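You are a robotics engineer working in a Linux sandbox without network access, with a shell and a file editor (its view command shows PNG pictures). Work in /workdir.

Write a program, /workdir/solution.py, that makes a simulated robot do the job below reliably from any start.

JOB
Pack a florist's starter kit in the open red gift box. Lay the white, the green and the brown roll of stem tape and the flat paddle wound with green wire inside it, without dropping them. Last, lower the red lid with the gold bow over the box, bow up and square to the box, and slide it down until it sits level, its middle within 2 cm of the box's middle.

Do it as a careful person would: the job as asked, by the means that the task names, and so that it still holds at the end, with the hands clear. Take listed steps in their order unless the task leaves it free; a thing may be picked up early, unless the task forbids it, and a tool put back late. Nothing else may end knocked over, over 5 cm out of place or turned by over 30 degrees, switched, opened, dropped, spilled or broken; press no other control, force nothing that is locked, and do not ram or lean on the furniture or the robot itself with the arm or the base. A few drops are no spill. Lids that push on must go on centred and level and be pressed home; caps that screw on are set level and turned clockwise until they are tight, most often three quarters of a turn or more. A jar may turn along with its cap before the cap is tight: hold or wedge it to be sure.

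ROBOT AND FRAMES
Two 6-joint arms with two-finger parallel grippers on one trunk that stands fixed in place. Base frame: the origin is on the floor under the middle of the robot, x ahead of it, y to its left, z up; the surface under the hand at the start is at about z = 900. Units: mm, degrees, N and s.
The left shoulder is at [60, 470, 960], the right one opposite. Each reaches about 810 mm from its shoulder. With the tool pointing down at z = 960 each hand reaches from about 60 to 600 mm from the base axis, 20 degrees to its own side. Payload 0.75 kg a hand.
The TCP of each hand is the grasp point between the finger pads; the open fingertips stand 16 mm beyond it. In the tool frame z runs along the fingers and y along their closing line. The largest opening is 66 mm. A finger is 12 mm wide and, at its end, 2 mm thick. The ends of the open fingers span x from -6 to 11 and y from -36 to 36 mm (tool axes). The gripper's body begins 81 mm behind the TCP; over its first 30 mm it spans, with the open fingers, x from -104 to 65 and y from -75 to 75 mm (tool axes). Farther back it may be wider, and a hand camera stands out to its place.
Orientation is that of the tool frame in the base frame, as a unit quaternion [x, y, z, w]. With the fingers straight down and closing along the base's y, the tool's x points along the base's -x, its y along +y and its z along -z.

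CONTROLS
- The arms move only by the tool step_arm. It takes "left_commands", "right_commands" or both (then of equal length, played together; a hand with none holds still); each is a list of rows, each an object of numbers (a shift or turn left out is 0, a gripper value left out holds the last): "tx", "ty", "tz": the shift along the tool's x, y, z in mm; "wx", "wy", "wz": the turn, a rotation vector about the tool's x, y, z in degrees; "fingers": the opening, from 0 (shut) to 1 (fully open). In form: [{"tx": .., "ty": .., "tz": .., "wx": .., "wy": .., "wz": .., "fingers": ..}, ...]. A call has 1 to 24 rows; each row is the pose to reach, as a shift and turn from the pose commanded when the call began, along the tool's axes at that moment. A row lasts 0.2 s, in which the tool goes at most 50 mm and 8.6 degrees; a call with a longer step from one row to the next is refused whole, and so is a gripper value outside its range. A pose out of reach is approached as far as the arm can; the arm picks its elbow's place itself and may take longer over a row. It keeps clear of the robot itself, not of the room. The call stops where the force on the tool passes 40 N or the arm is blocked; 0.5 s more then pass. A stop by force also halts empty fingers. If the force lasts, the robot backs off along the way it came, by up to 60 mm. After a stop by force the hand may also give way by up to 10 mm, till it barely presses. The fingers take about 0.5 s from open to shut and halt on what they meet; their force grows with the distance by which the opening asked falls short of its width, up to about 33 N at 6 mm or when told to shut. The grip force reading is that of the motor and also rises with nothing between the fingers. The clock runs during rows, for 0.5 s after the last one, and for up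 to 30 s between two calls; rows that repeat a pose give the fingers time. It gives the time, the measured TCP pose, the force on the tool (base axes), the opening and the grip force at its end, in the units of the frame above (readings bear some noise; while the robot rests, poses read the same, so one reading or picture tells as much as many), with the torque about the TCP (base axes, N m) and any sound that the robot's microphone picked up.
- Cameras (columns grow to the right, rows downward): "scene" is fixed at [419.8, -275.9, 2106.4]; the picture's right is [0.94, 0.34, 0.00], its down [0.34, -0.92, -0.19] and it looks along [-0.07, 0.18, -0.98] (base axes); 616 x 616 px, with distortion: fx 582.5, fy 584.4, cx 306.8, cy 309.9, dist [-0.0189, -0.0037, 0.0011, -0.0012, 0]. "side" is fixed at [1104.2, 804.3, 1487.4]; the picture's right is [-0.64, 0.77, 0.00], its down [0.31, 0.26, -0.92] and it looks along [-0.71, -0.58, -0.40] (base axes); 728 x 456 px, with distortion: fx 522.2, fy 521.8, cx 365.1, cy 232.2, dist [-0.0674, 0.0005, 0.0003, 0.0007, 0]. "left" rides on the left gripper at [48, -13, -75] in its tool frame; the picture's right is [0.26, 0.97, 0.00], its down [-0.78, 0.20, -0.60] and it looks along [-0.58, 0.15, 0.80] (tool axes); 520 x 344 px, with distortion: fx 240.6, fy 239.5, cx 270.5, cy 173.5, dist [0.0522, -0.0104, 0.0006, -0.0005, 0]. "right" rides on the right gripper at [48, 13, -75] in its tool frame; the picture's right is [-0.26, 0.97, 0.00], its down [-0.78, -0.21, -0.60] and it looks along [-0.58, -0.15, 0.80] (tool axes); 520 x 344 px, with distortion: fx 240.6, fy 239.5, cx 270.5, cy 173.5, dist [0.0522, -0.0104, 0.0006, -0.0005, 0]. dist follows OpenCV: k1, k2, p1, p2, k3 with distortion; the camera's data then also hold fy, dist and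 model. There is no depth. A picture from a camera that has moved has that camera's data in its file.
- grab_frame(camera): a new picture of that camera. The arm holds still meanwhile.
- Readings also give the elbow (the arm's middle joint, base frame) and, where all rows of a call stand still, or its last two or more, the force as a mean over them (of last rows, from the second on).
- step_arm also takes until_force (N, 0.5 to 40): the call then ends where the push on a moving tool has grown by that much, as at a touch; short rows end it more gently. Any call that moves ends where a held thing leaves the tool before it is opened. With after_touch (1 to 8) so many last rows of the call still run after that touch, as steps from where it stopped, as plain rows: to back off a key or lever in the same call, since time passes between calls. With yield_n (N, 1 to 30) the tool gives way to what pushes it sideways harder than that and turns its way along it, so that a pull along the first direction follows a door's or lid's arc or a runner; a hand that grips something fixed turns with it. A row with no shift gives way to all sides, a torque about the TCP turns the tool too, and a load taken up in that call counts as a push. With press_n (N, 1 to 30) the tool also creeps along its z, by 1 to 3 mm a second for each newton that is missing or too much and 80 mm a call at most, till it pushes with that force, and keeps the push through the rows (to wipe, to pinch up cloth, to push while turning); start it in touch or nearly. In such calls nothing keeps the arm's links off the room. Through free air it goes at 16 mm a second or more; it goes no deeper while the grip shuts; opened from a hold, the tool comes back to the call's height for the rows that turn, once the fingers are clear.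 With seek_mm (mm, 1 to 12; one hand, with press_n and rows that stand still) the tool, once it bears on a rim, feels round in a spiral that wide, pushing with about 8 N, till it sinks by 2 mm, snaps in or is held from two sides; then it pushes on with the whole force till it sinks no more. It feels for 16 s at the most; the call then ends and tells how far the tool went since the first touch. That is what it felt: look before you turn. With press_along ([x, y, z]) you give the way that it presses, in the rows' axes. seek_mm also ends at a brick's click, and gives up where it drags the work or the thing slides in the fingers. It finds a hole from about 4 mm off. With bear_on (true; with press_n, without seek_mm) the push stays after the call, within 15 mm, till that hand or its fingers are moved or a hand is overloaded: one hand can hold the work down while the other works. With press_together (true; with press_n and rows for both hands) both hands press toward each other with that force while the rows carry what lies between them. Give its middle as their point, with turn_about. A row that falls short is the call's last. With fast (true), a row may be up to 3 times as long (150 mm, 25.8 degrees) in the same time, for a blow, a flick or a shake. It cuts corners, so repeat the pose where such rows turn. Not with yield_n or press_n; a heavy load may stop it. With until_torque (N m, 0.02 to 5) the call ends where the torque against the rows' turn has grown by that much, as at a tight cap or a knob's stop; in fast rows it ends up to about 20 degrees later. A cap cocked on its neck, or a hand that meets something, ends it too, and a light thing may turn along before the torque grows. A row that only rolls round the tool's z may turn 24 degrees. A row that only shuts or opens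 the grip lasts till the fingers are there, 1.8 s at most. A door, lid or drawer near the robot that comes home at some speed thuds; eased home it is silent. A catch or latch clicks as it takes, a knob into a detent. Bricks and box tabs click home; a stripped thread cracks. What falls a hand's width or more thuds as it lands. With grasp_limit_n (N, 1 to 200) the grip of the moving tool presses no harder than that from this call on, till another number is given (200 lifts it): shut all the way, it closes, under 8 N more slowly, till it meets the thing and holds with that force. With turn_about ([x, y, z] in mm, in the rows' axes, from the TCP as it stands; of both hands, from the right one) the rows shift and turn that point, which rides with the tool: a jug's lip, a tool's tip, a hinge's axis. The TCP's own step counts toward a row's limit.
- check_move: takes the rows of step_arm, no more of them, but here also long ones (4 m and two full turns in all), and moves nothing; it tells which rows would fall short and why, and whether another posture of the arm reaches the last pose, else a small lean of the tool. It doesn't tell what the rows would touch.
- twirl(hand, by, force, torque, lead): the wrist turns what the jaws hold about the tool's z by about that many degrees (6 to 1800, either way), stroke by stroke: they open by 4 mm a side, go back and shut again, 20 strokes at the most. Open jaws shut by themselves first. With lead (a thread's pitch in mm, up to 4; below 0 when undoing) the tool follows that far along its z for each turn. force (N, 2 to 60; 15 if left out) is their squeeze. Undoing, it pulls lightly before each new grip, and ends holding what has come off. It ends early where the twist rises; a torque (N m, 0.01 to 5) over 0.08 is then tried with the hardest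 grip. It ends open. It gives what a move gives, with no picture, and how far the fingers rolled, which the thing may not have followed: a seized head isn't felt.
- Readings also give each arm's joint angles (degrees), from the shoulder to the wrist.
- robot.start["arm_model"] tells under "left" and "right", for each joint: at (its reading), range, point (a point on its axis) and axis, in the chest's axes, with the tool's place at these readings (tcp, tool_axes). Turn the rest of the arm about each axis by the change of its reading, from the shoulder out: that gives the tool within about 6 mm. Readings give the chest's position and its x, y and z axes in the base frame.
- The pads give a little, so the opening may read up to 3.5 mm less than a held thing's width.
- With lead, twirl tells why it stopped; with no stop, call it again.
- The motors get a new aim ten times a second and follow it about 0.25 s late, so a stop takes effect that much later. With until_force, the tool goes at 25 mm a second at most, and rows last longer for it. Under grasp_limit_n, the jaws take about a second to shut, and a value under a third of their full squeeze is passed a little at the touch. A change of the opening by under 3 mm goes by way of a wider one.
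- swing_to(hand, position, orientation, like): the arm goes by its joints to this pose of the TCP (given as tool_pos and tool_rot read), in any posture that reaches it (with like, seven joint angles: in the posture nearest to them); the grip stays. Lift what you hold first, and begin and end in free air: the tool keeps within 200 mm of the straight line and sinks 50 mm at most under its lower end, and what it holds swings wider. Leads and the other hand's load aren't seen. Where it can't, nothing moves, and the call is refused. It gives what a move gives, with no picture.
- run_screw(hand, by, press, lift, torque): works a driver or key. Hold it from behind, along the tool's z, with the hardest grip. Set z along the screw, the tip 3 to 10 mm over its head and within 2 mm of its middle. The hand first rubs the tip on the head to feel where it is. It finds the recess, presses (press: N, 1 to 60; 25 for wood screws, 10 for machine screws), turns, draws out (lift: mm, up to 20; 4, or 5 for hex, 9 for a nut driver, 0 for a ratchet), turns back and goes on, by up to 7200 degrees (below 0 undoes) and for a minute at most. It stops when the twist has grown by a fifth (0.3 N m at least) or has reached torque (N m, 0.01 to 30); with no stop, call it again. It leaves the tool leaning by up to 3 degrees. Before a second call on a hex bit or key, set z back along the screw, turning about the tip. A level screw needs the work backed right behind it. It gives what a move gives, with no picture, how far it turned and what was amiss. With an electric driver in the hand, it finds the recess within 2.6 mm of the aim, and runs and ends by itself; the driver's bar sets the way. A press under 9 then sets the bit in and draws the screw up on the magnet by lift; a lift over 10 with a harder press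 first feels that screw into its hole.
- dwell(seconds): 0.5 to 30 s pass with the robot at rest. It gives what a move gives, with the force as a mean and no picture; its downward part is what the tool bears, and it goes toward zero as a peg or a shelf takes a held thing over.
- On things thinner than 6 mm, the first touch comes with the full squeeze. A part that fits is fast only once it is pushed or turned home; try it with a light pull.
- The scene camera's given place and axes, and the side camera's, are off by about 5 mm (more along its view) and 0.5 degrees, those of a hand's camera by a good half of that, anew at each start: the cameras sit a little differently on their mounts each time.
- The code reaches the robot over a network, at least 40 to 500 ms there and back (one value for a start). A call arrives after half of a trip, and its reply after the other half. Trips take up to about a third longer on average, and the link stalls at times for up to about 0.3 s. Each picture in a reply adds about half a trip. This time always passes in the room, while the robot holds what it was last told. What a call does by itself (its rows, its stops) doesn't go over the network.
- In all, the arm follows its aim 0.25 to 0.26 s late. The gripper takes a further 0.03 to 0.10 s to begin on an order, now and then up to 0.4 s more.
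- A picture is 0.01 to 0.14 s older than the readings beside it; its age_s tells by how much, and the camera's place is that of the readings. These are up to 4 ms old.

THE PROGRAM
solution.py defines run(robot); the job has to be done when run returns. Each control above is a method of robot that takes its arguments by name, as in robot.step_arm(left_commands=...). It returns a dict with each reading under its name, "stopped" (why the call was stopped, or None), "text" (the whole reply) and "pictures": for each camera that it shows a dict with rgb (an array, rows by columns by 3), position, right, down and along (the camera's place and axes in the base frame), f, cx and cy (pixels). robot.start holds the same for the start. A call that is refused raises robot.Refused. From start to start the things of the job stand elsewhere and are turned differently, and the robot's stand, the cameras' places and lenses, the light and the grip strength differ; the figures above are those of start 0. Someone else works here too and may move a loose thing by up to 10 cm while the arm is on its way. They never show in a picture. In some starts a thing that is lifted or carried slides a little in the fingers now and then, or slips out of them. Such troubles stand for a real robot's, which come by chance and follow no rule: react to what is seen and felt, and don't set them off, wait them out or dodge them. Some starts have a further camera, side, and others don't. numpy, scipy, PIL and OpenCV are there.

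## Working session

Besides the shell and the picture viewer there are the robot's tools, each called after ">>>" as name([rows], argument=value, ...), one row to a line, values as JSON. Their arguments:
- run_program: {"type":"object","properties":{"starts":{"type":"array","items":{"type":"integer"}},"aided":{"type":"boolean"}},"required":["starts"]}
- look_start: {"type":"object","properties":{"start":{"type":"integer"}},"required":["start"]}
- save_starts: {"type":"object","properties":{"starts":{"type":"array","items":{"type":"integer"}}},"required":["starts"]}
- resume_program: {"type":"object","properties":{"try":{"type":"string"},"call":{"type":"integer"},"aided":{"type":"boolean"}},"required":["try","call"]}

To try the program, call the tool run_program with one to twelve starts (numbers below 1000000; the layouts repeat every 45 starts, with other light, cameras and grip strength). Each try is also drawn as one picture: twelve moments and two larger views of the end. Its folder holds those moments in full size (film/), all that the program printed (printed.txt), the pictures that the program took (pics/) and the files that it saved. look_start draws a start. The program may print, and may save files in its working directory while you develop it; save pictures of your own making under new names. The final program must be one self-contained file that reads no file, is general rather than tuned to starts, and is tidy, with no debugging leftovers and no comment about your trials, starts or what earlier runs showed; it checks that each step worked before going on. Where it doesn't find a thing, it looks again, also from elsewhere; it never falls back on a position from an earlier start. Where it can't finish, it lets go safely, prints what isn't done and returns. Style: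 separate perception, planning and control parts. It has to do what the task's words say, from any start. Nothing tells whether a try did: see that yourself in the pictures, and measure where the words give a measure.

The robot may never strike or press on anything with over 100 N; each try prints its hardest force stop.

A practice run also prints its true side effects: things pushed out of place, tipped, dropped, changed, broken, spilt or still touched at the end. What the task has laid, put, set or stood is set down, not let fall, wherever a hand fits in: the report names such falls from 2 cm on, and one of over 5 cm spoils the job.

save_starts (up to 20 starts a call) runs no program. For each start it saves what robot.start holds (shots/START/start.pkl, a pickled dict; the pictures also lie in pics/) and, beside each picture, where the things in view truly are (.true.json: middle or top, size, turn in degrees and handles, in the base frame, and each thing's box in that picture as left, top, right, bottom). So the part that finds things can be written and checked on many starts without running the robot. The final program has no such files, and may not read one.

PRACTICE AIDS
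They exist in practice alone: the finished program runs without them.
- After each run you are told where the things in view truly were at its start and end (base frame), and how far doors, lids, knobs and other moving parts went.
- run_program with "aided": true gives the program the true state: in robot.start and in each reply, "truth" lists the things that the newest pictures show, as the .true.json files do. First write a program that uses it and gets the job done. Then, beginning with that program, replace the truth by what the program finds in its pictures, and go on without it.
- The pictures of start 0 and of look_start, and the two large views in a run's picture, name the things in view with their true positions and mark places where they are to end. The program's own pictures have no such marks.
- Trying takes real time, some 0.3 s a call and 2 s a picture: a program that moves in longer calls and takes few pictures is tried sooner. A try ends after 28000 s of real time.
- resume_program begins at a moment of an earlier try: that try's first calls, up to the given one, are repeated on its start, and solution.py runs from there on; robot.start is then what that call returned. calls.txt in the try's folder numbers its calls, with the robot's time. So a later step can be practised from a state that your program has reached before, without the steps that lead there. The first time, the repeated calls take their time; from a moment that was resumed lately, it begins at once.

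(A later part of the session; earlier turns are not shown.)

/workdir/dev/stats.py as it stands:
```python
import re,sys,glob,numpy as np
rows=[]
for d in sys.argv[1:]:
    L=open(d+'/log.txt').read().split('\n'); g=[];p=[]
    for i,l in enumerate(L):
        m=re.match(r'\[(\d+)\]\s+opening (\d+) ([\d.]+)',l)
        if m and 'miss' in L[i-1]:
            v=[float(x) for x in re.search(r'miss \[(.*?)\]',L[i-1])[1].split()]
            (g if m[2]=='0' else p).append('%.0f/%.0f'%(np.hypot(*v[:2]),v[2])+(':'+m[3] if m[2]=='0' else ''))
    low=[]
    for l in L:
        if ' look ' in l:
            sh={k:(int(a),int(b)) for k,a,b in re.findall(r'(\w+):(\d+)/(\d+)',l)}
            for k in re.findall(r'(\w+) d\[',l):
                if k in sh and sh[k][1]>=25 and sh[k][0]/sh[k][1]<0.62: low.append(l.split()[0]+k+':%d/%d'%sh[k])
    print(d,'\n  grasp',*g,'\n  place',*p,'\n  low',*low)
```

>>> run_program(starts=[91,96,97,98,99,100], aided=true)

```text
start 91: the program ran to its end; ended at 560 s after 274 calls; force stops 0; side effects: stem tape was dropped, not set down; picture: runs/019_start91/film.png
truly, at the start (base frame, mm): stem tape middle [499.0, 326.0, 906.0], turned -126.0 degrees; gift box top [561.0, 67.0, 904.0], turned 17.0 degrees; stem tape middle [372.0, 395.0, 906.0], turned -158.0 degrees; stem tape middle [343.0, 185.0, 906.0], turned -154.0 degrees; paddle of florist wire middle [319.0, -61.0, 909.0], turned 35.0 degrees; box lid middle [567.0, -188.0, 926.0], turned -21.0 degrees; gift box middle [561.0, 67.0, 936.0], turned 17.0 degrees
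truly, at the end (base frame, mm): stem tape middle [565.0, 88.0, 910.0], turned 179.0 degrees; stem tape middle [566.0, 86.0, 923.0], turned 142.0 degrees; stem tape middle [509.0, 95.0, 925.0], turned 162.0 degrees; paddle of florist wire middle [568.0, 77.0, 946.0], turned 152.0 degrees; box lid middle [565.0, 67.0, 972.0], turned 108.0 degrees; gift box middle [565.0, 66.0, 936.0], turned 18.0 degrees
Setback: the left arm stopped short: the held thing left the tool.
Setback: the left arm stopped short: the held thing left the tool.
The brown roll fell into its place and can't be laid anew.
Setback: the paddle doesn't get down.
Setback: the paddle isn't where it was expected.
Setback: the right arm stopped short: the held thing left the tool.
The kit is in the box and the lid is on.

start 96: the program ran to its end; ended at 413 s after 218 calls; force stops 0; side effects: none; picture: runs/019_start96/film.png
truly, at the start (base frame, mm): stem tape middle [500.0, 112.0, 906.0], turned 91.0 degrees; gift box top [539.0, -44.0, 904.0], turned -174.0 degrees; stem tape middle [323.0, 121.0, 906.0], turned -53.0 degrees; stem tape middle [302.0, 6.0, 906.0], turned 31.0 degrees; paddle of florist wire middle [345.0, -299.0, 909.0], turned -43.0 degrees; box lid middle [529.0, -301.0, 926.0], turned 15.0 degrees; gift box middle [539.0, -44.0, 936.0], turned -174.0 degrees
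truly, at the end (base frame, mm): stem tape middle [520.0, -51.0, 910.0], turned 19.0 degrees; stem tape middle [518.0, -43.0, 923.0], turned -109.0 degrees; stem tape middle [517.0, -42.0, 936.0], turned -81.0 degrees; paddle of florist wire middle [528.0, -45.0, 952.0], turned 52.0 degrees; box lid middle [540.0, -44.0, 972.0], turned 6.0 degrees; gift box middle [540.0, -44.0, 936.0], turned -174.0 degrees
Setback: the right arm stopped short: the held thing left the tool.
Setback: the right arm stopped short: the held thing left the tool.
Setback: the right arm stopped short: the held thing left the tool.
The kit is in the box and the lid is on.

start 97: the program ran to its end; ended at 422 s after 192 calls; force stops 0; side effects: none; picture: runs/019_start97/film.png
truly, at the start (base frame, mm): stem tape middle [636.0, 297.0, 906.0], turned 17.0 degrees; gift box top [553.0, 120.0, 904.0], turned -90.0 degrees; stem tape middle [499.0, 384.0, 906.0], turned -72.0 degrees; stem tape middle [401.0, 237.0, 906.0], turned -173.0 degrees; paddle of florist wire middle [344.0, -22.0, 909.0], turned -32.0 degrees; box lid middle [568.0, -110.0, 926.0], turned -173.0 degrees; gift box middle [553.0, 120.0, 936.0], turned -90.0 degrees
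truly, at the end (base frame, mm): stem tape middle [598.0, 119.0, 910.0], turned 24.0 degrees; stem tape middle [528.0, 155.0, 910.0], turned 61.0 degrees; stem tape middle [564.0, 132.0, 923.0], turned -156.0 degrees; paddle of florist wire middle [563.0, 127.0, 939.0], turned 0.0 degrees; box lid middle [555.0, 120.0, 972.0], turned 0.0 degrees; gift box middle [555.0, 119.0, 936.0], turned -90.0 degrees
Setback: the left arm stopped short: the held thing left the tool.
Setback: the box isn't where it was expected.
Setback: the left arm stopped short: the held thing left the tool.
Setback: the brown roll isn't where it was expected.
Setback: the right arm stopped short: the held thing left the tool.
The kit is in the box and the lid is on.

start 98: the program ran to its end; ended at 455 s after 226 calls; force stops 0; side effects: none; picture: runs/019_start98/film.png
truly, at the start (base frame, mm): stem tape middle [605.0, 123.0, 906.0], turned 153.0 degrees; gift box top [450.0, -96.0, 904.0], turned -90.0 degrees; stem tape middle [342.0, 164.0, 906.0], turned 4.0 degrees; stem tape middle [317.0, -124.0, 906.0], turned 4.0 degrees; paddle of florist wire middle [335.0, -274.0, 909.0], turned 100.0 degrees; box lid middle [529.0, -330.0, 926.0], turned -91.0 degrees; gift box middle [450.0, -96.0, 936.0], turned -90.0 degrees
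truly, at the end (base frame, mm): stem tape middle [458.0, -74.0, 910.0], turned 48.0 degrees; gift box top [453.0, -106.0, 904.0], turned -90.0 degrees; stem tape middle [457.0, -72.0, 923.0], turned -134.0 degrees; stem tape middle [413.0, -139.0, 910.0], turned -66.0 degrees; paddle of florist wire middle [457.0, -80.0, 939.0], turned 30.0 degrees; box lid middle [453.0, -106.0, 972.0], turned -180.0 degrees; gift box middle [453.0, -106.0, 936.0], turned -90.0 degrees
Setback: the brown roll has slid in the fingers.
Setback: the paddle has slid in the fingers.
The kit is in the box and the lid is on.

start 99: the program ran to its end; ended at 362 s after 181 calls; force stops 0; side effects: none; picture: runs/019_start99/film.png
truly, at the start (base frame, mm): stem tape middle [529.0, 304.0, 906.0], turned 120.0 degrees; gift box top [547.0, 83.0, 904.0], turned -79.0 degrees; stem tape middle [393.0, 255.0, 906.0], turned 8.0 degrees; stem tape middle [307.0, 120.0, 906.0], turned 6.0 degrees; paddle of florist wire middle [313.0, -69.0, 909.0], turned 71.0 degrees; box lid middle [506.0, -159.0, 926.0], turned 68.0 degrees; gift box middle [547.0, 83.0, 936.0], turned -79.0 degrees
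truly, at the end (base frame, mm): stem tape middle [548.0, 104.0, 910.0], turned 54.0 degrees; stem tape middle [547.0, 111.0, 923.0], turned -43.0 degrees; stem tape middle [547.0, 111.0, 936.0], turned 46.0 degrees; paddle of florist wire middle [550.0, 103.0, 952.0], turned -171.0 degrees; box lid middle [549.0, 81.0, 972.0], turned 101.0 degrees; gift box middle [550.0, 81.0, 936.0], turned -80.0 degrees
Setback: the lid has slid in the fingers.
The kit is in the box and the lid is on.

start 100: the program ran to its end; ended at 519 s after 217 calls; force stops 0; side effects: stem tape was dropped, not set down; picture: runs/019_start100/film.png
truly, at the start (base frame, mm): stem tape middle [567.0, 257.0, 906.0], turned -41.0 degrees; gift box top [590.0, 75.0, 904.0], turned -80.0 degrees; stem tape middle [453.0, 265.0, 906.0], turned -99.0 degrees; stem tape middle [358.0, 73.0, 906.0], turned 141.0 degrees; paddle of florist wire middle [365.0, -68.0, 909.0], turned 103.0 degrees; box lid middle [490.0, -260.0, 926.0], turned -67.0 degrees; gift box middle [590.0, 75.0, 936.0], turned -80.0 degrees
truly, at the end (base frame, mm): stem tape middle [607.0, 79.0, 910.0], turned 100.0 degrees; gift box top [591.0, 75.0, 904.0], turned -79.0 degrees; stem tape middle [592.0, 80.0, 923.0], turned -148.0 degrees; stem tape middle [598.0, 83.0, 936.0], turned 46.0 degrees; paddle of florist wire middle [604.0, 83.0, 952.0], turned 146.0 degrees; box lid middle [591.0, 75.0, 972.0], turned -79.0 degrees; gift box middle [591.0, 75.0, 936.0], turned -79.0 degrees
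Setback: the left arm stopped short: the held thing left the tool.
The white roll fell into its place and can't be laid anew.
Setback: the left arm stopped short: the held thing left the tool.
Setback: the right arm stopped short: the held thing left the tool.
Setback: the box isn't where it was expected.
The kit is in the box and the lid is on.
```

```bash
cd /workdir; for s in 97 100 91; do echo == $s; grep -v "PRINT\|  miss\|opening" runs/019_start$s/log.txt | cut -c1-330 | grep -B3 -A2 "TROUBLE the [^lr]" ; done; python dev/stats.py runs/019*
```

```text
== 97
[37] look box:63/101 white:188/214 c1 dh [0.9 -0.4 -0.0 -0.1 0.1 -0.0] white d[1.0 -0.4 0.0 -0.0 -0.0 -0.0] (595.8 111.6 903.5 y-45.0 t0.0) T(597 119 z904-917 y22 t180)
[39] look box:95/103 white:174/200 c1 dh [0.6 -0.1 0.4 0.1 -0.0 0.0] white d[0.5 -0.0 0.0 -0.0 -0.0 -0.0] (596.3 111.6 903.5 y-45.0 t0.0) T(597 119 z904-917 y22 t180)
[43] look box:21/64 white:137/154 c1 dh [0.1 -0.0 0.4 -0.0 -0.0 -0.0] white d[0.9 0.8 -0.6 -0.3 -0.1 -0.1] (597.5 113.2 929.8 y-44.8 t0.3) T(598 120 z930-943 y24 t180) box d[-0.0 0.0 -0.0 0.0 0.0 0.0] (549.6 114.1 900.0 y0.5 t0.0) T(553 120 z900-972 y-90 t0)
[43] TROUBLE the box isn't where it was expected
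[51] survey white(592.9 114.2 903.5 y0.0 t0.0)T(598 120 z904-917 y24 t180)
[51] === PLAN green roll left lean 12 final True merit 5.7 end (515.4 113.7 903.5 y0.4 t0.0) stretch 440 556 0s
--
[91] === PLAN brown roll left lean 22 final True merit 4.9 end (557.3 128.0 916.6 y-29.7 t0.0) stretch 369 557 3s
[93] look box:221/241 lid:7/13 white:30/30 brown:137/157 paddle:4/4 c3 dh [-1.2 1.1 -0.7 -0.1 0.3 0.1] brown d[0.1 2.2 0.0 -0.0 -0.0 0.0] (396.7 230.7 900.0 y-45.0 t0.0) T(401 237 z900-913 y-173 t0)
[95] look box:242/246 brown:1/219 c1 dh [0.0 0.0 0.0 0.0 0.0 0.0] brown d[0.0 0.0 0.0 0.0 0.0 0.0] (396.7 230.7 900.0 y-45.0 t0.0) T(352 208 z900-913 y-172 t0)
[95] TROUBLE the brown roll isn't where it was expected
[98] survey brown(348.0 198.9 900.0 y0.0 t0.0)T(352 208 z900-913 y-172 t0)
[98] === PLAN brown roll left lean 22 final True merit 4.9 end (557.3 128.0 916.6 y-29.7 t0.0) stretch 354 557 0s
== 100
[165] look lid:255/297 c0 dh [0.0 0.0 0.0 0.0 0.0 0.0] lid d[0.4 1.2 0.2 -0.1 0.1 -0.2] (427.7 -173.6 924.8 y-59.1 t0.4) T(427 -159 z925-978 y-60 t0) box d[0.0 0.0 0.0 0.0 0.0 0.0] (590.6 60.2 900.0 y10.9 t0.0) T(590 75 z900-972 y-80 t0)
[168] look box:78/98 lid:445/467 c1 dh [0.1 0.1 0.1 -0.0 0.0 -0.3] lid d[-0.0 -0.1 0.3 0.0 -0.3 -0.1] (581.8 66.3 1018.1 y-79.4 t7.2) T(578 82 z1005-1085 y-80 t7) box d[0.1 -0.4 -0.0 0.0 0.0 -0.0] (590.7 59.8 900.0 y10.9 t0.0) T(590 75 z900-972 y-80 t0)
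[171] look box:30/87 lid:434/467 c1 dh [0.2 -0.8 -0.2 -0.0 0.0 -0.1] lid d[-0.1 0.1 0.1 -0.1 -0.0 -0.1] (582.9 64.6 990.8 y-79.1 t6.9) T(580 80 z978-1056 y-79 t6) box d[0.1 0.4 0.0 0.0 0.0 0.0] (590.7 60.2 900.0 y10.9 t0.0) T(590 75 z900-972 y-80 t0)
[171] TROUBLE the box isn't where it was expected
[185] survey lid(428.5 -173.8 900.0 y121.1 t0.0)T(427 -159 z900-952 y-59 t0)
[185] === PLAN lid left lean 55 final True merit 0.4 end (590.6 60.2 972.1 y-79.1 t0.0) stretch 570 571 0s
== 91
[127] look lid:58/59 paddle:161/184 c1 dh [-0.4 0.2 -0.1 -0.0 0.3 0.0] paddle d[-0.3 -0.1 -0.0 0.0 0.0 0.2] (324.3 -139.3 900.0 y-60.4 t0.0) T(336 -147 z900-918 y120 t0)
[131] look lid:40/40 paddle:138/196 c1 dh [0.2 0.0 0.4 0.0 -0.1 0.0] paddle d[0.6 0.2 0.3 0.1 -0.1 -0.4] (323.9 -139.0 921.8 y-60.4 t0.3) T(335 -146 z922-940 y120 t0) box d[0.0 0.0 0.0 0.0 0.0 0.0] (555.1 72.0 900.0 y17.1 t0.0) T(565 66 z900-972 y18 t0)
[133] look box:131/131 lid:14/17 paddle:148/193 c1 dh [-0.3 -0.3 0.6 0.1 0.1 0.0] paddle d[-0.2 -0.2 0.5 -0.1 -0.2 0.3] (549.5 88.1 1000.9 y-72.9 t0.6) T(559 82 z1000-1020 y108 t1) box d[0.4 0.1 -0.0 -0.0 -0.0 0.1] (555.5 72.1 900.0 y17.2 t0.0) T(565 66 z900-972 y18 t0)
[135] TROUBLE the paddle doesn't get down
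[150] survey paddle(325.1 -140.3 900.0 y119.6 t0.0)T(336 -148 z900-918 y120 t0)
[150] === PLAN paddle left lean 39 final True merit 2.0 end (551.0 85.2 929.7 y-72.9 t0.0) stretch 558 551 0s
[153] look lid:105/108 paddle:88/89 c1 dh [0.3 -0.2 -0.5 -0.0 -0.1 0.1] paddle d[0.4 -0.8 0.0 -0.0 -0.0 -0.5] (325.6 -141.1 900.0 y-60.9 t0.0) T(336 -150 z900-918 y120 t0)
[155] look lid:60/61 paddle:0/118 c1 dh [0.0 0.0 0.0 0.0 0.0 0.0] paddle d[0.0 0.0 0.0 0.0 0.0 0.0] (325.6 -141.1 900.0 y-60.9 t0.0) T(313 -242 z900-918 y121 t0)
[155] TROUBLE the paddle isn't where it was expected
[159] survey paddle(300.8 -234.6 900.0 y120.6 t0.0)T(313 -242 z900-918 y121 t0)
[159] === PLAN paddle right lean 0 final False merit -6.6 end (325.0 -70.0 900.0 y120.0 t0.0) stretch 371 505 3s
runs/019_start100 
  grasp 0/1:21.9 1/-0:22.6 0/-0:22.7 1/0:23.1 1/2:49.7 0/0:15.2 1/-0:15.2 0/2:15.6 1/1:15.5 
  place 0/-4 1/-3 1/-3 1/-2 1/-0 
  low [171]box:30/87 [202]box:51/95
runs/019_start91 
  grasp 1/1:22.1 1/2:22.0 1/0:22.6 0/-0:22.6 1/-1:49.4 0/1:49.4 1/-1:49.2 0/1:49.4 0/3:15.0 1/-0:15.0 1/1:14.9 
  place 2/-3 1/-3 1/-3 2/-6 1/-3 3/-8 2/-2 
  low [155]paddle:0/118
runs/019_start96 
  grasp 1/1:21.0 0/2:22.4 2/-0:23.0 1/2:22.7 1/-0:23.0 2/-0:49.4 0/2:49.4 1/1:14.9 1/0:15.4 
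  place 0/-2 2/-4 1/-4 1/-3 3/-4 
  low
runs/019_start97 
  grasp 1/2:21.8 1/-0:22.7 1/-0:21.5 1/1:21.8 1/1:22.6 1/0:49.8 0/0:15.5 0/4:15.1 
  place 2/-2 1/-3 1/-3 1/-3 
  low [43]box:21/64 [95]brown:1/219 [178]box:32/69
runs/019_start98 
  grasp 1/-1:22.9 1/0:21.3 1/1:20.8 0/1:21.0 1/1:21.4 0/1:20.9 0/-0:49.2 1/1:49.5 2/1:15.2 
  place 1/-2 1/-2 1/-2 1/-0 2/-5 2/-4 1/-3 0/-1 
  low
runs/019_start99 
  grasp 2/0:22.1 1/-0:21.9 0/1:22.6 2/1:49.4 1/0:15.5 0/0:14.9 1/1:15.3 
  place 2/-3 1/-3 1/-2 1/-2 1/-6 1/-2 
  low [167]box:125/210
```

```bash
cd /workdir; wc -l src/*.py; cat src/9_job.py
```

```text
    6 src/0_head.py
  198 src/1_geometry.py
   79 src/2_shapes.py
  129 src/3_kinematics.py
  260 src/4_perception.py
   79 src/5_locate.py
  216 src/6_world.py
  291 src/7_planning.py
   98 src/8_control.py
  237 src/9_job.py
 1593 total


# ======================================================================================
# The job: each round begins with empty hands out of the way and a fresh look at the table
# ======================================================================================

class Job:
    ROUNDS, ATTEMPTS = 50, 14
    PRESS = 2.5
    HOOK_TILT, HOOK_DEPTH, HOOK_CLEAR, HOOK_PUSH = 7.0, 8.0, 8.0, 6.0

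    def __init__(self, robot):
        self.arms = [Arm(robot, side) for side in ("left", "right")]
        self.world = World(robot, self.arms)
        self.calibrated, self.fallen = set(), set()
        self.attempts = Counter()
        self.box_pulled = False

    # ---------------------------------------------------------------- looking

    def expect(self, arm, doubts, **options):
        """Looks from the hand, and raises Trouble if a thing isn't about where it should be."""
        before = {thing: thing.pose.p for thing in doubts}
        fit = self.world.look(arm, doubts, **options)
        for thing in doubts:
            missing = fit.due[thing] >= 40 and fit.share(thing) < 0.35
            if missing or (thing.parent is not arm.hand and length(thing.pose.p - before[thing]) > 10):
                raise Trouble(f"the {thing.name} isn't where it was expected")

    def calibrate(self, arm):
        """Looks at the box from the hand, to learn where the hand truly is."""
        for pose in lookouts(arm, self.world.box.pose.p):
            arm.travel(pose, opening=40)
            if self.world.look(arm, {}).share() > 0.6:
                self.calibrated.add(arm)
                break
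        arm.park()

    def search(self, thing):
        """Looks for a thing from the hands: in the box, and then all over the table."""
        spots = [np.array([520.0, y, TABLE_Z]) for y in (0, 280, -280)]
        for spot in ([self.world.box.pose.p] if self.world.box.found else []) + spots:
            for arm in (arm for arm in self.arms if length(spot - arm.linkage.shoulder) < 780):
                arm.travel(next(lookouts(arm, spot)), opening=FULL_OPENING)
                self.world.look(arm, {})
                self.world.find_missing(TopView(self.world.picture(arm)))
                arm.park()
                if thing.found:
                    return
        raise Trouble(f"the {thing.name} can't be found")

    def check_hold(self, thing, leg, **options):
        """Measures how the thing lies in the fingers. Tells whether it is still as it was taken."""
        if leg.arm.opening < 3:
            raise Trouble(f"the {thing.name} has left the fingers")
        self.expect(leg.arm, {thing: doubt(2, 2.5), self.world.box: self.world.box.loose(0.8, 0.5)}, **options)
        slide = leg.grip.inverse().step_to(thing.pose)
        return length(slide[:3]) < 6 and length(slide[3:]) < 8

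    # ---------------------------------------------------------------- handling

    def approach(self, thing, leg, opening):
        """Brings the fingers down to the thing, looking on the way. Gives the shift that is missing."""
        arm = leg.arm
        thing.parent, thing.pose = None, leg.start
        propped = thing is not self.world.box and (thing.pose.tilt > 3 or thing.pose.p[2] > TABLE_Z + 6)
        arm.travel(raised(arm, thing.pose @ leg.grip, 70), opening=opening)
        for height, pace in ((30, 10), (14, 6), (0, 4)):
            self.expect(arm, {thing: thing.loose(3, 3) + World.ASKEW * propped})
            miss = arm.move(raised(arm, thing.pose @ leg.grip, height), pace)
        return miss

    def take(self, thing, leg):
        arm, ways = leg.arm, handling_of(thing)
        miss = self.approach(thing, leg, ways.opening)
        leg.start = thing.pose
        if length(miss) > 7:
            raise Trouble(f"the fingers don't get down at the {thing.name}")
        if length(miss) > 3:
            arm.move((thing.pose @ leg.grip).shifted(miss), 4)
        arm.set_opening(0)
        if abs(arm.opening - ways.width) > 4:
            arm.set_opening(ways.opening)
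            raise Trouble(f"the fingers missed the {thing.name}")
        thing.attach(arm.hand)
        self.fallen.discard(thing)
        arm.rise(25)
        if not self.check_hold(thing, leg):
            raise Trouble(f"the {thing.name} has slid in the fingers")

    def confirm_leg(self, thing, leg, end, **options):
        """Raises Trouble if the thing has slid so that the hand can't set it down at the end."""
        if not self.check_hold(thing, leg, **options):
            ways = handling_of(thing)
            planner = Planner(self.world, thing, ways.width, ways.opening)
            if not planner.allows(leg.arm, end.world, thing.pose.inverse()):
                raise Trouble(f"the {thing.name} has slid in the fingers")

    def let_go(self, arm, thing, pose):
        arm.set_opening(handling_of(thing).opening)
        thing.parent, thing.pose = None, pose
        self.world.register(thing)
        arm.rise(45)

    def lay(self, thing, leg):
        """Carries the thing over and sets it down, in the box or on the table."""
        arm, end = leg.arm, Frame(leg.end)
        end.attach(self.world.box if leg.final else None)
        above = raised(arm, end.world @ thing.pose.inverse(), CARRY_Z - end.world.p[2])
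        arm.travel(above, above.p[2])
        self.confirm_leg(thing, leg, end)
        for height, pace in ((14, 8), (-self.PRESS, 4)):
            if length(arm.move(raised(arm, end.world @ thing.pose.inverse(), height), pace)) > 13:
                raise Trouble(f"the {thing.name} doesn't get down")
        self.let_go(arm, thing, end.world)
        self.expect(arm, {thing: thing.loose(3, 3)})
        self.world.register(thing)

    def close(self, lid, leg):
        """Hooks one corner of the lid over the box's, which squares the two, and slides it down."""
        arm, box, rim = leg.arm, self.world.box, Frame(leg.end)
        rim.attach(box)
        tilt, depth, clear, push = self.HOOK_TILT, self.HOOK_DEPTH, self.HOOK_CLEAR, self.HOOK_PUSH

        def hand_for(*stage):
            return hooked(rim.world, arm.linkage.shoulder, *stage) @ lid.pose.inverse()

        above = raised(arm, hand_for(tilt, 0, clear), 32)
        arm.travel(above, above.p[2] - 8)
        self.confirm_leg(lid, leg, rim, with_scene=True)
        arm.move(raised(arm, hand_for(tilt, 0, clear), 8), 6)
        self.confirm_leg(lid, leg, rim, with_scene=True)
        for stage in ((tilt, depth, clear), (tilt, depth, -push), (0, depth + 4, -push - 2),
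                      (0, depth + 8, 0), (0, LID_DEPTH + self.PRESS, 0)):
            arm.move(hand_for(*stage), 3)
        self.world.look(arm, {lid: doubt(2, 3), box: box.loose(4, 2)}, with_scene=True)
        if not self.world.in_place(lid):
            raise Trouble("the lid didn't go down")
        box.pose = Pose.level(*lid.world.p[:2], TABLE_Z, box.pose.yaw + wrap(lid.world.yaw - box.pose.yaw, 90))
        self.let_go(arm, lid, rim.world.shifted(-LID_DEPTH * UP))
        self.expect(arm, {lid: doubt((1, 1, 5), (2, 2, 1)), box: box.loose(3, 1)}, with_scene=True)
        self.world.register(lid)

    def put_back(self, thing, leg):
        """Sets a thing that is still in the fingers down where it was taken from."""
        arm, home = leg.arm, leg.start @ leg.grip
        with suppress(Trouble):
            arm.set_opening(0)
            if arm.opening >= 3 and length((arm.hand.pose.p - home.p)[:2]) > 15:
                above = raised(arm, home, max(CARRY_Z - leg.start.p[2], 20))
                arm.travel(above, above.p[2])
        if length((arm.hand.pose.p - home.p)[:2]) > 15:
            home = arm.hand.pose.shifted((TABLE_Z - thing.corners()[:, 2].min()) * UP)
        with suppress(Trouble):
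            for height in np.arange(-self.PRESS, arm.hand.pose.p[2] - home.p[2], 15)[::-1]:
                if arm.opening < 3 or arm.move(raised(arm, home, height), 5)[2] < -9:
                    break
        if arm.opening < 3:
            self.fallen.add(thing)
        thing.parent, thing.found = None, False
        arm.set_opening(handling_of(thing).opening)

    def carry(self, thing, leg):
        try:
            self.take(thing, leg)
            (self.close if thing is self.world.lid and leg.final else self.lay)(thing, leg)
        except Trouble:
            if thing.parent is leg.arm.hand:
                self.put_back(thing, leg)
            raise

    def pull(self, thing):
        leg = PullPlanner(self.world, thing).next_leg()
        if leg is None:
            raise Trouble(f"the {thing.name} is out of reach")
        self.approach(thing, leg, 0)
        thing.found = False
        leg.arm.move(thing.pose.shifted(leg.end.p - leg.start.p) @ leg.grip, 6)
        leg.arm.rise(45)

    # ---------------------------------------------------------------- the course of the job

    def undone(self):
        """What isn't in its place, or fell there, in the order of the job."""
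        return [thing for thing in self.world.kit + [self.world.lid]
                if not thing.found or thing.parent is not self.world.box or thing in self.fallen]

    def get_ready(self):
        for arm in self.arms:
            arm.park()
        self.world.survey()

    def advance(self, thing):
        """Takes the thing one leg nearer to its place."""
        world = self.world
        if not world.box.found:
            self.search(world.box)
        for arm in self.arms:
            if arm not in self.calibrated:
                self.calibrate(arm)
        if not thing.found:
            return self.search(thing)
        planner = CarryPlanner(world, thing, self.attempts[thing] - 1)
        leg = planner.next_leg()
        if thing.parent is world.box and (leg is None or self.attempts[thing] > self.ATTEMPTS / 2):
            print(f"The {thing.name} fell into its place and can't be laid anew.")
            self.fallen.discard(thing)
        elif leg:
            self.carry(thing, leg)
        elif planner.ending:
            self.pull(thing)
        elif not self.box_pulled:
            self.pull(world.box)
            self.box_pulled = True
        else:
            raise Trouble(f"there is no place within reach for the {thing.name}")

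    def do(self):
        for _ in range(self.ROUNDS):
            try:
                self.get_ready()
                thing = next(iter(self.undone()), None)
                self.attempts[thing] += 1
                if thing is None or self.attempts[thing] > self.ATTEMPTS:
                    break
                self.advance(thing)
            except Trouble as trouble:
                print(f"Setback: {trouble}.")
        for arm in self.arms:
            with suppress(Trouble):
                arm.park()
        left = ", ".join(thing.name for thing in self.undone())
        print(f"Not done. Not in place: {left}." if left else "The kit is in the box and the lid is on.")


def run(robot):
    Job(robot).do()
```

```bash
cd /workdir; cat src/6_world.py; cat dev/final.sh dev/devmode.sh dev/build.sh
```

```text
class Table:
    """Where the table ends, and where things stand on it that aren't part of the job."""

    CLUTTER_HEIGHT = 85.0

    def __init__(self, view, bodies):
        bare = view.bare_table()
        _, labels, stats, _ = cv2.connectedComponentsWithStats(np.uint8(bare))
        largest = np.uint8(labels == 1 + stats[1:, cv2.CC_STAT_AREA].argmax())
        top = cv2.fillConvexPoly(np.zeros_like(largest), cv2.convexHull(cv2.findNonZero(largest)), 1)
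        clutter = np.uint8((top > 0) & ~bare & ~view.hidden_by(bodies))
        clutter = cv2.morphologyEx(clutter, cv2.MORPH_OPEN, np.ones((6, 6)))
        self.to_clutter, self.to_edge = (TopView.CELL * cv2.distanceTransform(mask, cv2.DIST_L2, 5)
                                         for mask in (1 - clutter, top))

    @staticmethod
    def cells(points):
        cells = np.rint((points[..., :2] - TopView.CORNER) / TopView.CELL)
        return tuple(np.moveaxis(np.clip(cells, 0, np.array(TopView.SHAPE) - 1).astype(int), -1, 0))

    def gap(self, points):
        """How far the points are from the clutter; zero for those under the table's top."""
        heights = points[..., 2] - TABLE_Z
        return np.maximum(self.to_clutter[self.cells(points)], heights - self.CLUTTER_HEIGHT) * (heights > 0)

    def inside(self, points):
        return self.to_edge[self.cells(points)]


class Thing(Frame):
    """A thing of the job. Period: the turn after which it looks the same (0: any). Height: of its main face."""

    def __init__(self, name, solids, period):
        super().__init__(Pose(), solids=solids)
        self.name, self.period, self.found = name, period, False
        self.height = solids[0].corners[:, 2].max()
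        flat = self.corners() * (1, 1, 0)
        edge = dotted(flat[ConvexHull(flat[:, :2]).vertices], 10)
        self.foot = np.concatenate([edge * scale for scale in (1, 0.8, 0.55)])

    def yaws(self, step):
        return np.arange(0, self.period, step) if self.period else np.zeros(1)

    def loose(self, shift, angle):
        """The doubt of a thing that may have slid and turned on what it rests on."""
        return doubt((shift, shift, 0), (0, 0, angle if self.period else 0))


class World:
    """Where the things are. The scene camera sets the frame, and the hands are calibrated to it.

    A held thing rides on the hand, and one that is where the job wants it rides on the box."""

    NEAR, FAR = (6, 4, 3, 3), (10, 6, 4, 3, 3)
    CLEAR_SHARE, LEAST_SHARE = 0.7, 0.45
    ASKEW = doubt(4, 8)

    def __init__(self, robot, arms):
        self.robot, self.arms = robot, arms
        self.box, self.lid = Thing("box", box_shape(), 90), Thing("lid", lid_shape(), 180)
        self.paddle = Thing("paddle", paddle_shape(), 180)
        self.kit = [Thing(c + " roll", roll_shape(c), 0) for c in ("white", "green", "brown")] + [self.paddle]
        self.things = [self.box, self.lid] + self.kit
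        self.table = None
        pictures = robot.start["pictures"]
        self.scene_camera = Frame(Picture.given_pose(pictures["scene"]))
        for arm in arms:
            arm.camera = Frame(arm.reading.inverse() @ Picture.given_pose(pictures[arm.side]), arm.hand)

    def picture(self, arm=None):
        name, camera = (arm.side, arm.camera) if arm else ("scene", self.scene_camera)
        return Picture(self.robot.grab_frame(camera=name)["pictures"][name], camera)

    def known(self):
        return [thing for thing in self.things if thing.found]

    def apart_from(self, thing):
        return [other for other in self.known() if not other.rides_on(thing)]

    def bodies(self):
        """All that may hide something."""
        return self.known() + [part for arm in self.arms for part in [arm.hand] + arm.fingers + arm.links]

    def in_place(self, thing):
        """Whether a thing lies in the box under its rim, or the lid sits on it level, square and down."""
        if thing is self.box or not self.box.found:
            return False
        if thing is self.lid:
            seat = self.box.world.inverse() @ thing.world
            return (length(seat.p[:2]) < 20 and abs(wrap(seat.yaw, 90)) < 10 and seat.tilt < 3.5
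                    and seat.p[2] < BOX_HEIGHT - LID_DEPTH + 7)
        corners = self.box.world.local(thing.corners())
        return np.abs(corners[:, :2]).max() < BOX_INNER_HALF + 8 and corners[:, 2].max() < BOX_HEIGHT

    def register(self, thing):
        thing.attach(self.box if self.in_place(thing) else None)

    def rested(self, thing, pose, eye):
        """The pose slid up the line of sight till the thing is clear of the table and the others."""
        sight = (eye - pose.p) / (eye - pose.p)[2]
        lowest = max(TABLE_Z - pose.apply(thing.foot)[:, 2].min(), 0)
        shifts = (lowest + np.arange(0, 100, 0.5))[:, None] * sight
        points = pose.apply(0.8 * thing.foot) + shifts[:, None] + 0.1 * UP
        blocked = np.zeros(len(shifts), bool)
        for other in self.apart_from(thing):
            blocked |= (other.gap(points) < 0).any(axis=1)
        return pose.shifted(shifts[blocked.argmin()])

    def guesses(self, thing, view, askew):
        """Poses in which the thing may lie, each with its doubt and a score; askew: also leaning ones."""
        eye, level = view.picture.camera.world.p, thing.loose(5, 8)
        for score, pose in view.likely_poses(thing.solids, thing.yaws(10)):
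            if score < (0.1 if askew else 0.33):
                continue
            yield self.rested(thing, pose, eye), level, score
            if askew and thing is not self.box:
                for axis, tilt in itertools.product(direction(np.arange(0, 360, 45)), (22, 45)):
                    leaning = pose.nudged(np.r_[0, 0, 0, axis * tilt])
                    yield self.rested(thing, leaning, eye), level + self.ASKEW, score - 0.08

    def contradicted(self, thing, view):
        """Whether the hues where a thing should show rather suit what would be seen without it."""
        picture, bodies = view.picture, self.bodies()
        pixels = picture.project(thing.world.apply(0.85 * thing.foot + thing.height * UP))
        hues = (lookup(picture.tone, pixels[None])[0] - view.cast_of_light)[:, 1:]
        due = [TONES[cast(picture.camera.world.p, picture.rays(pixels), some)[1], 1:]
               for some in (bodies, [body for body in bodies if body is not thing])]
        with_it, without_it = np.linalg.norm(hues - due, axis=-1)
        return np.median(with_it - without_it) > 0.08

    def find(self, thing, view, askew):
        """Looks for a thing all over a picture, and tells whether it was there."""
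        before, yaw = (thing.parent, thing.pose, thing.found), thing.world.yaw
        thing.parent, thing.found, best, most = None, True, None, 0.85
        for thing.pose, spread, score in self.guesses(thing, view, askew):
            if not self.contradicted(thing, view):
                fit = Fitter([view.picture], [thing], self.bodies(), {thing: spread}).refine(self.NEAR)
                if fit.due[thing] >= 20 and score + fit.share() > most:
                    best, most = fit, score + fit.share()
        if best is None:
            thing.parent, thing.pose, thing.found = before
            return False
        best.adopt()
        if thing is self.box:
            thing.pose = Pose.level(*thing.pose.p[:2], TABLE_Z, yaw + wrap(thing.pose.yaw - yaw, thing.period))
        self.register(thing)
        return True

    def find_missing(self, view):
        if not self.box.found:
            self.find(self.box, view, True)
        for askew, thing in itertools.product((False, True), self.kit + [self.lid]):
            if not thing.found:
                self.find(thing, view, askew)

    def still_there(self, thing, picture):
        """Whether a thing shows about where it is known to be, or is hidden there."""
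        group = [other for other in self.known() if other.rides_on(thing)]
        fit = Fitter([picture], group, self.bodies(), {thing: thing.loose(4, 4)}).refine(self.NEAR)
        if fit.share() > 0.65 and not thing.parent:
            fit.adopt()
        return fit.share() > 0.65 or sum(fit.due.values()) < 40

    def covered(self, thing):
        """Whether it is no wonder that a thing doesn't show: it is packed, or is the box under the lid."""
        if thing is self.box:
            return self.lid.found and length((self.lid.world.p - thing.pose.p)[:2]) < 130
        return thing in self.kit and thing.parent is self.box

    def survey(self):
        """Looks for the missing things in a picture of the scene camera, and checks on all."""
        picture = self.picture()
        view = TopView(picture)
        if self.box.found and not self.still_there(self.box, picture):
            self.find(self.box, view, True)
        self.find_missing(view)
        for thing in self.known():
            if self.still_there(thing, picture) or any(self.find(thing, view, askew) for askew in (False, True)):
                self.register(thing)
            else:
                thing.found = self.covered(thing)
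        if self.table is None and self.known():
            doubts = {thing: thing.loose(30, 10) for thing in self.known()}
            doubts[self.scene_camera] = doubt((5, 5, 9), 0.5)
            Fitter([picture], self.known(), self.bodies(), doubts).refine(self.NEAR).adopt()
        self.table = Table(view, self.bodies())

    def check_camera(self, arm, picture):
        """Fits the camera's place on the hand to the fingers."""
        fit = Fitter([picture], arm.fingers, self.bodies(), {arm.camera: arm.camera_doubt}).search(14, self.FAR)
        if fit.share() > self.LEAST_SHARE:
            fit.adopt()
            arm.camera_doubt = fit.doubt[arm.camera] + doubt(0.1, 0.02)

    def look(self, arm, doubts, with_scene=False):
        """Fits the hand, and the things in doubt, to a picture from the hand; more widely if need be."""
        pictures = [self.picture(arm)] + ([self.picture()] if with_scene else [])
        if not any(thing.parent is arm.hand for thing in self.things):
            self.check_camera(arm, pictures[0])
        hand = {arm.hand: arm.calibration.doubt(arm.reading)}
        wide = {thing: 9 * spread + self.ASKEW * (thing is not self.box) for thing, spread in doubts.items()}
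        fitter = Fitter(pictures, self.known(), self.bodies(), {**hand, **doubts})
        fit = fitter.refine(self.FAR)
        if min(fit.share(), fit.share(*doubts)) < self.CLEAR_SHARE:
            fit = fitter.search(16, self.FAR)
        if fit.share(*doubts) < self.CLEAR_SHARE:
            fitter = Fitter(pictures, self.known(), self.bodies(), {**hand, **wide})
            other = fitter.search(44, (16,) + self.FAR, list(doubts)[:1])
            if other.share(*doubts) > max(fit.share(*doubts) + 0.12, 0.6):
                fit = other
        if fit.share(*doubts) > self.LEAST_SHARE:
            fit.adopt()
            arm.learn(fit.doubt[arm.hand])
        return fit
cd /workdir; cat src/*.py > dev/lib.py; cp dev/lib.py solution.py
cd /workdir; cat src/*.py > dev/lib.py; cp dev/full.py solution.py
cd /workdir; cat src/*.py > dev/lib.py
```

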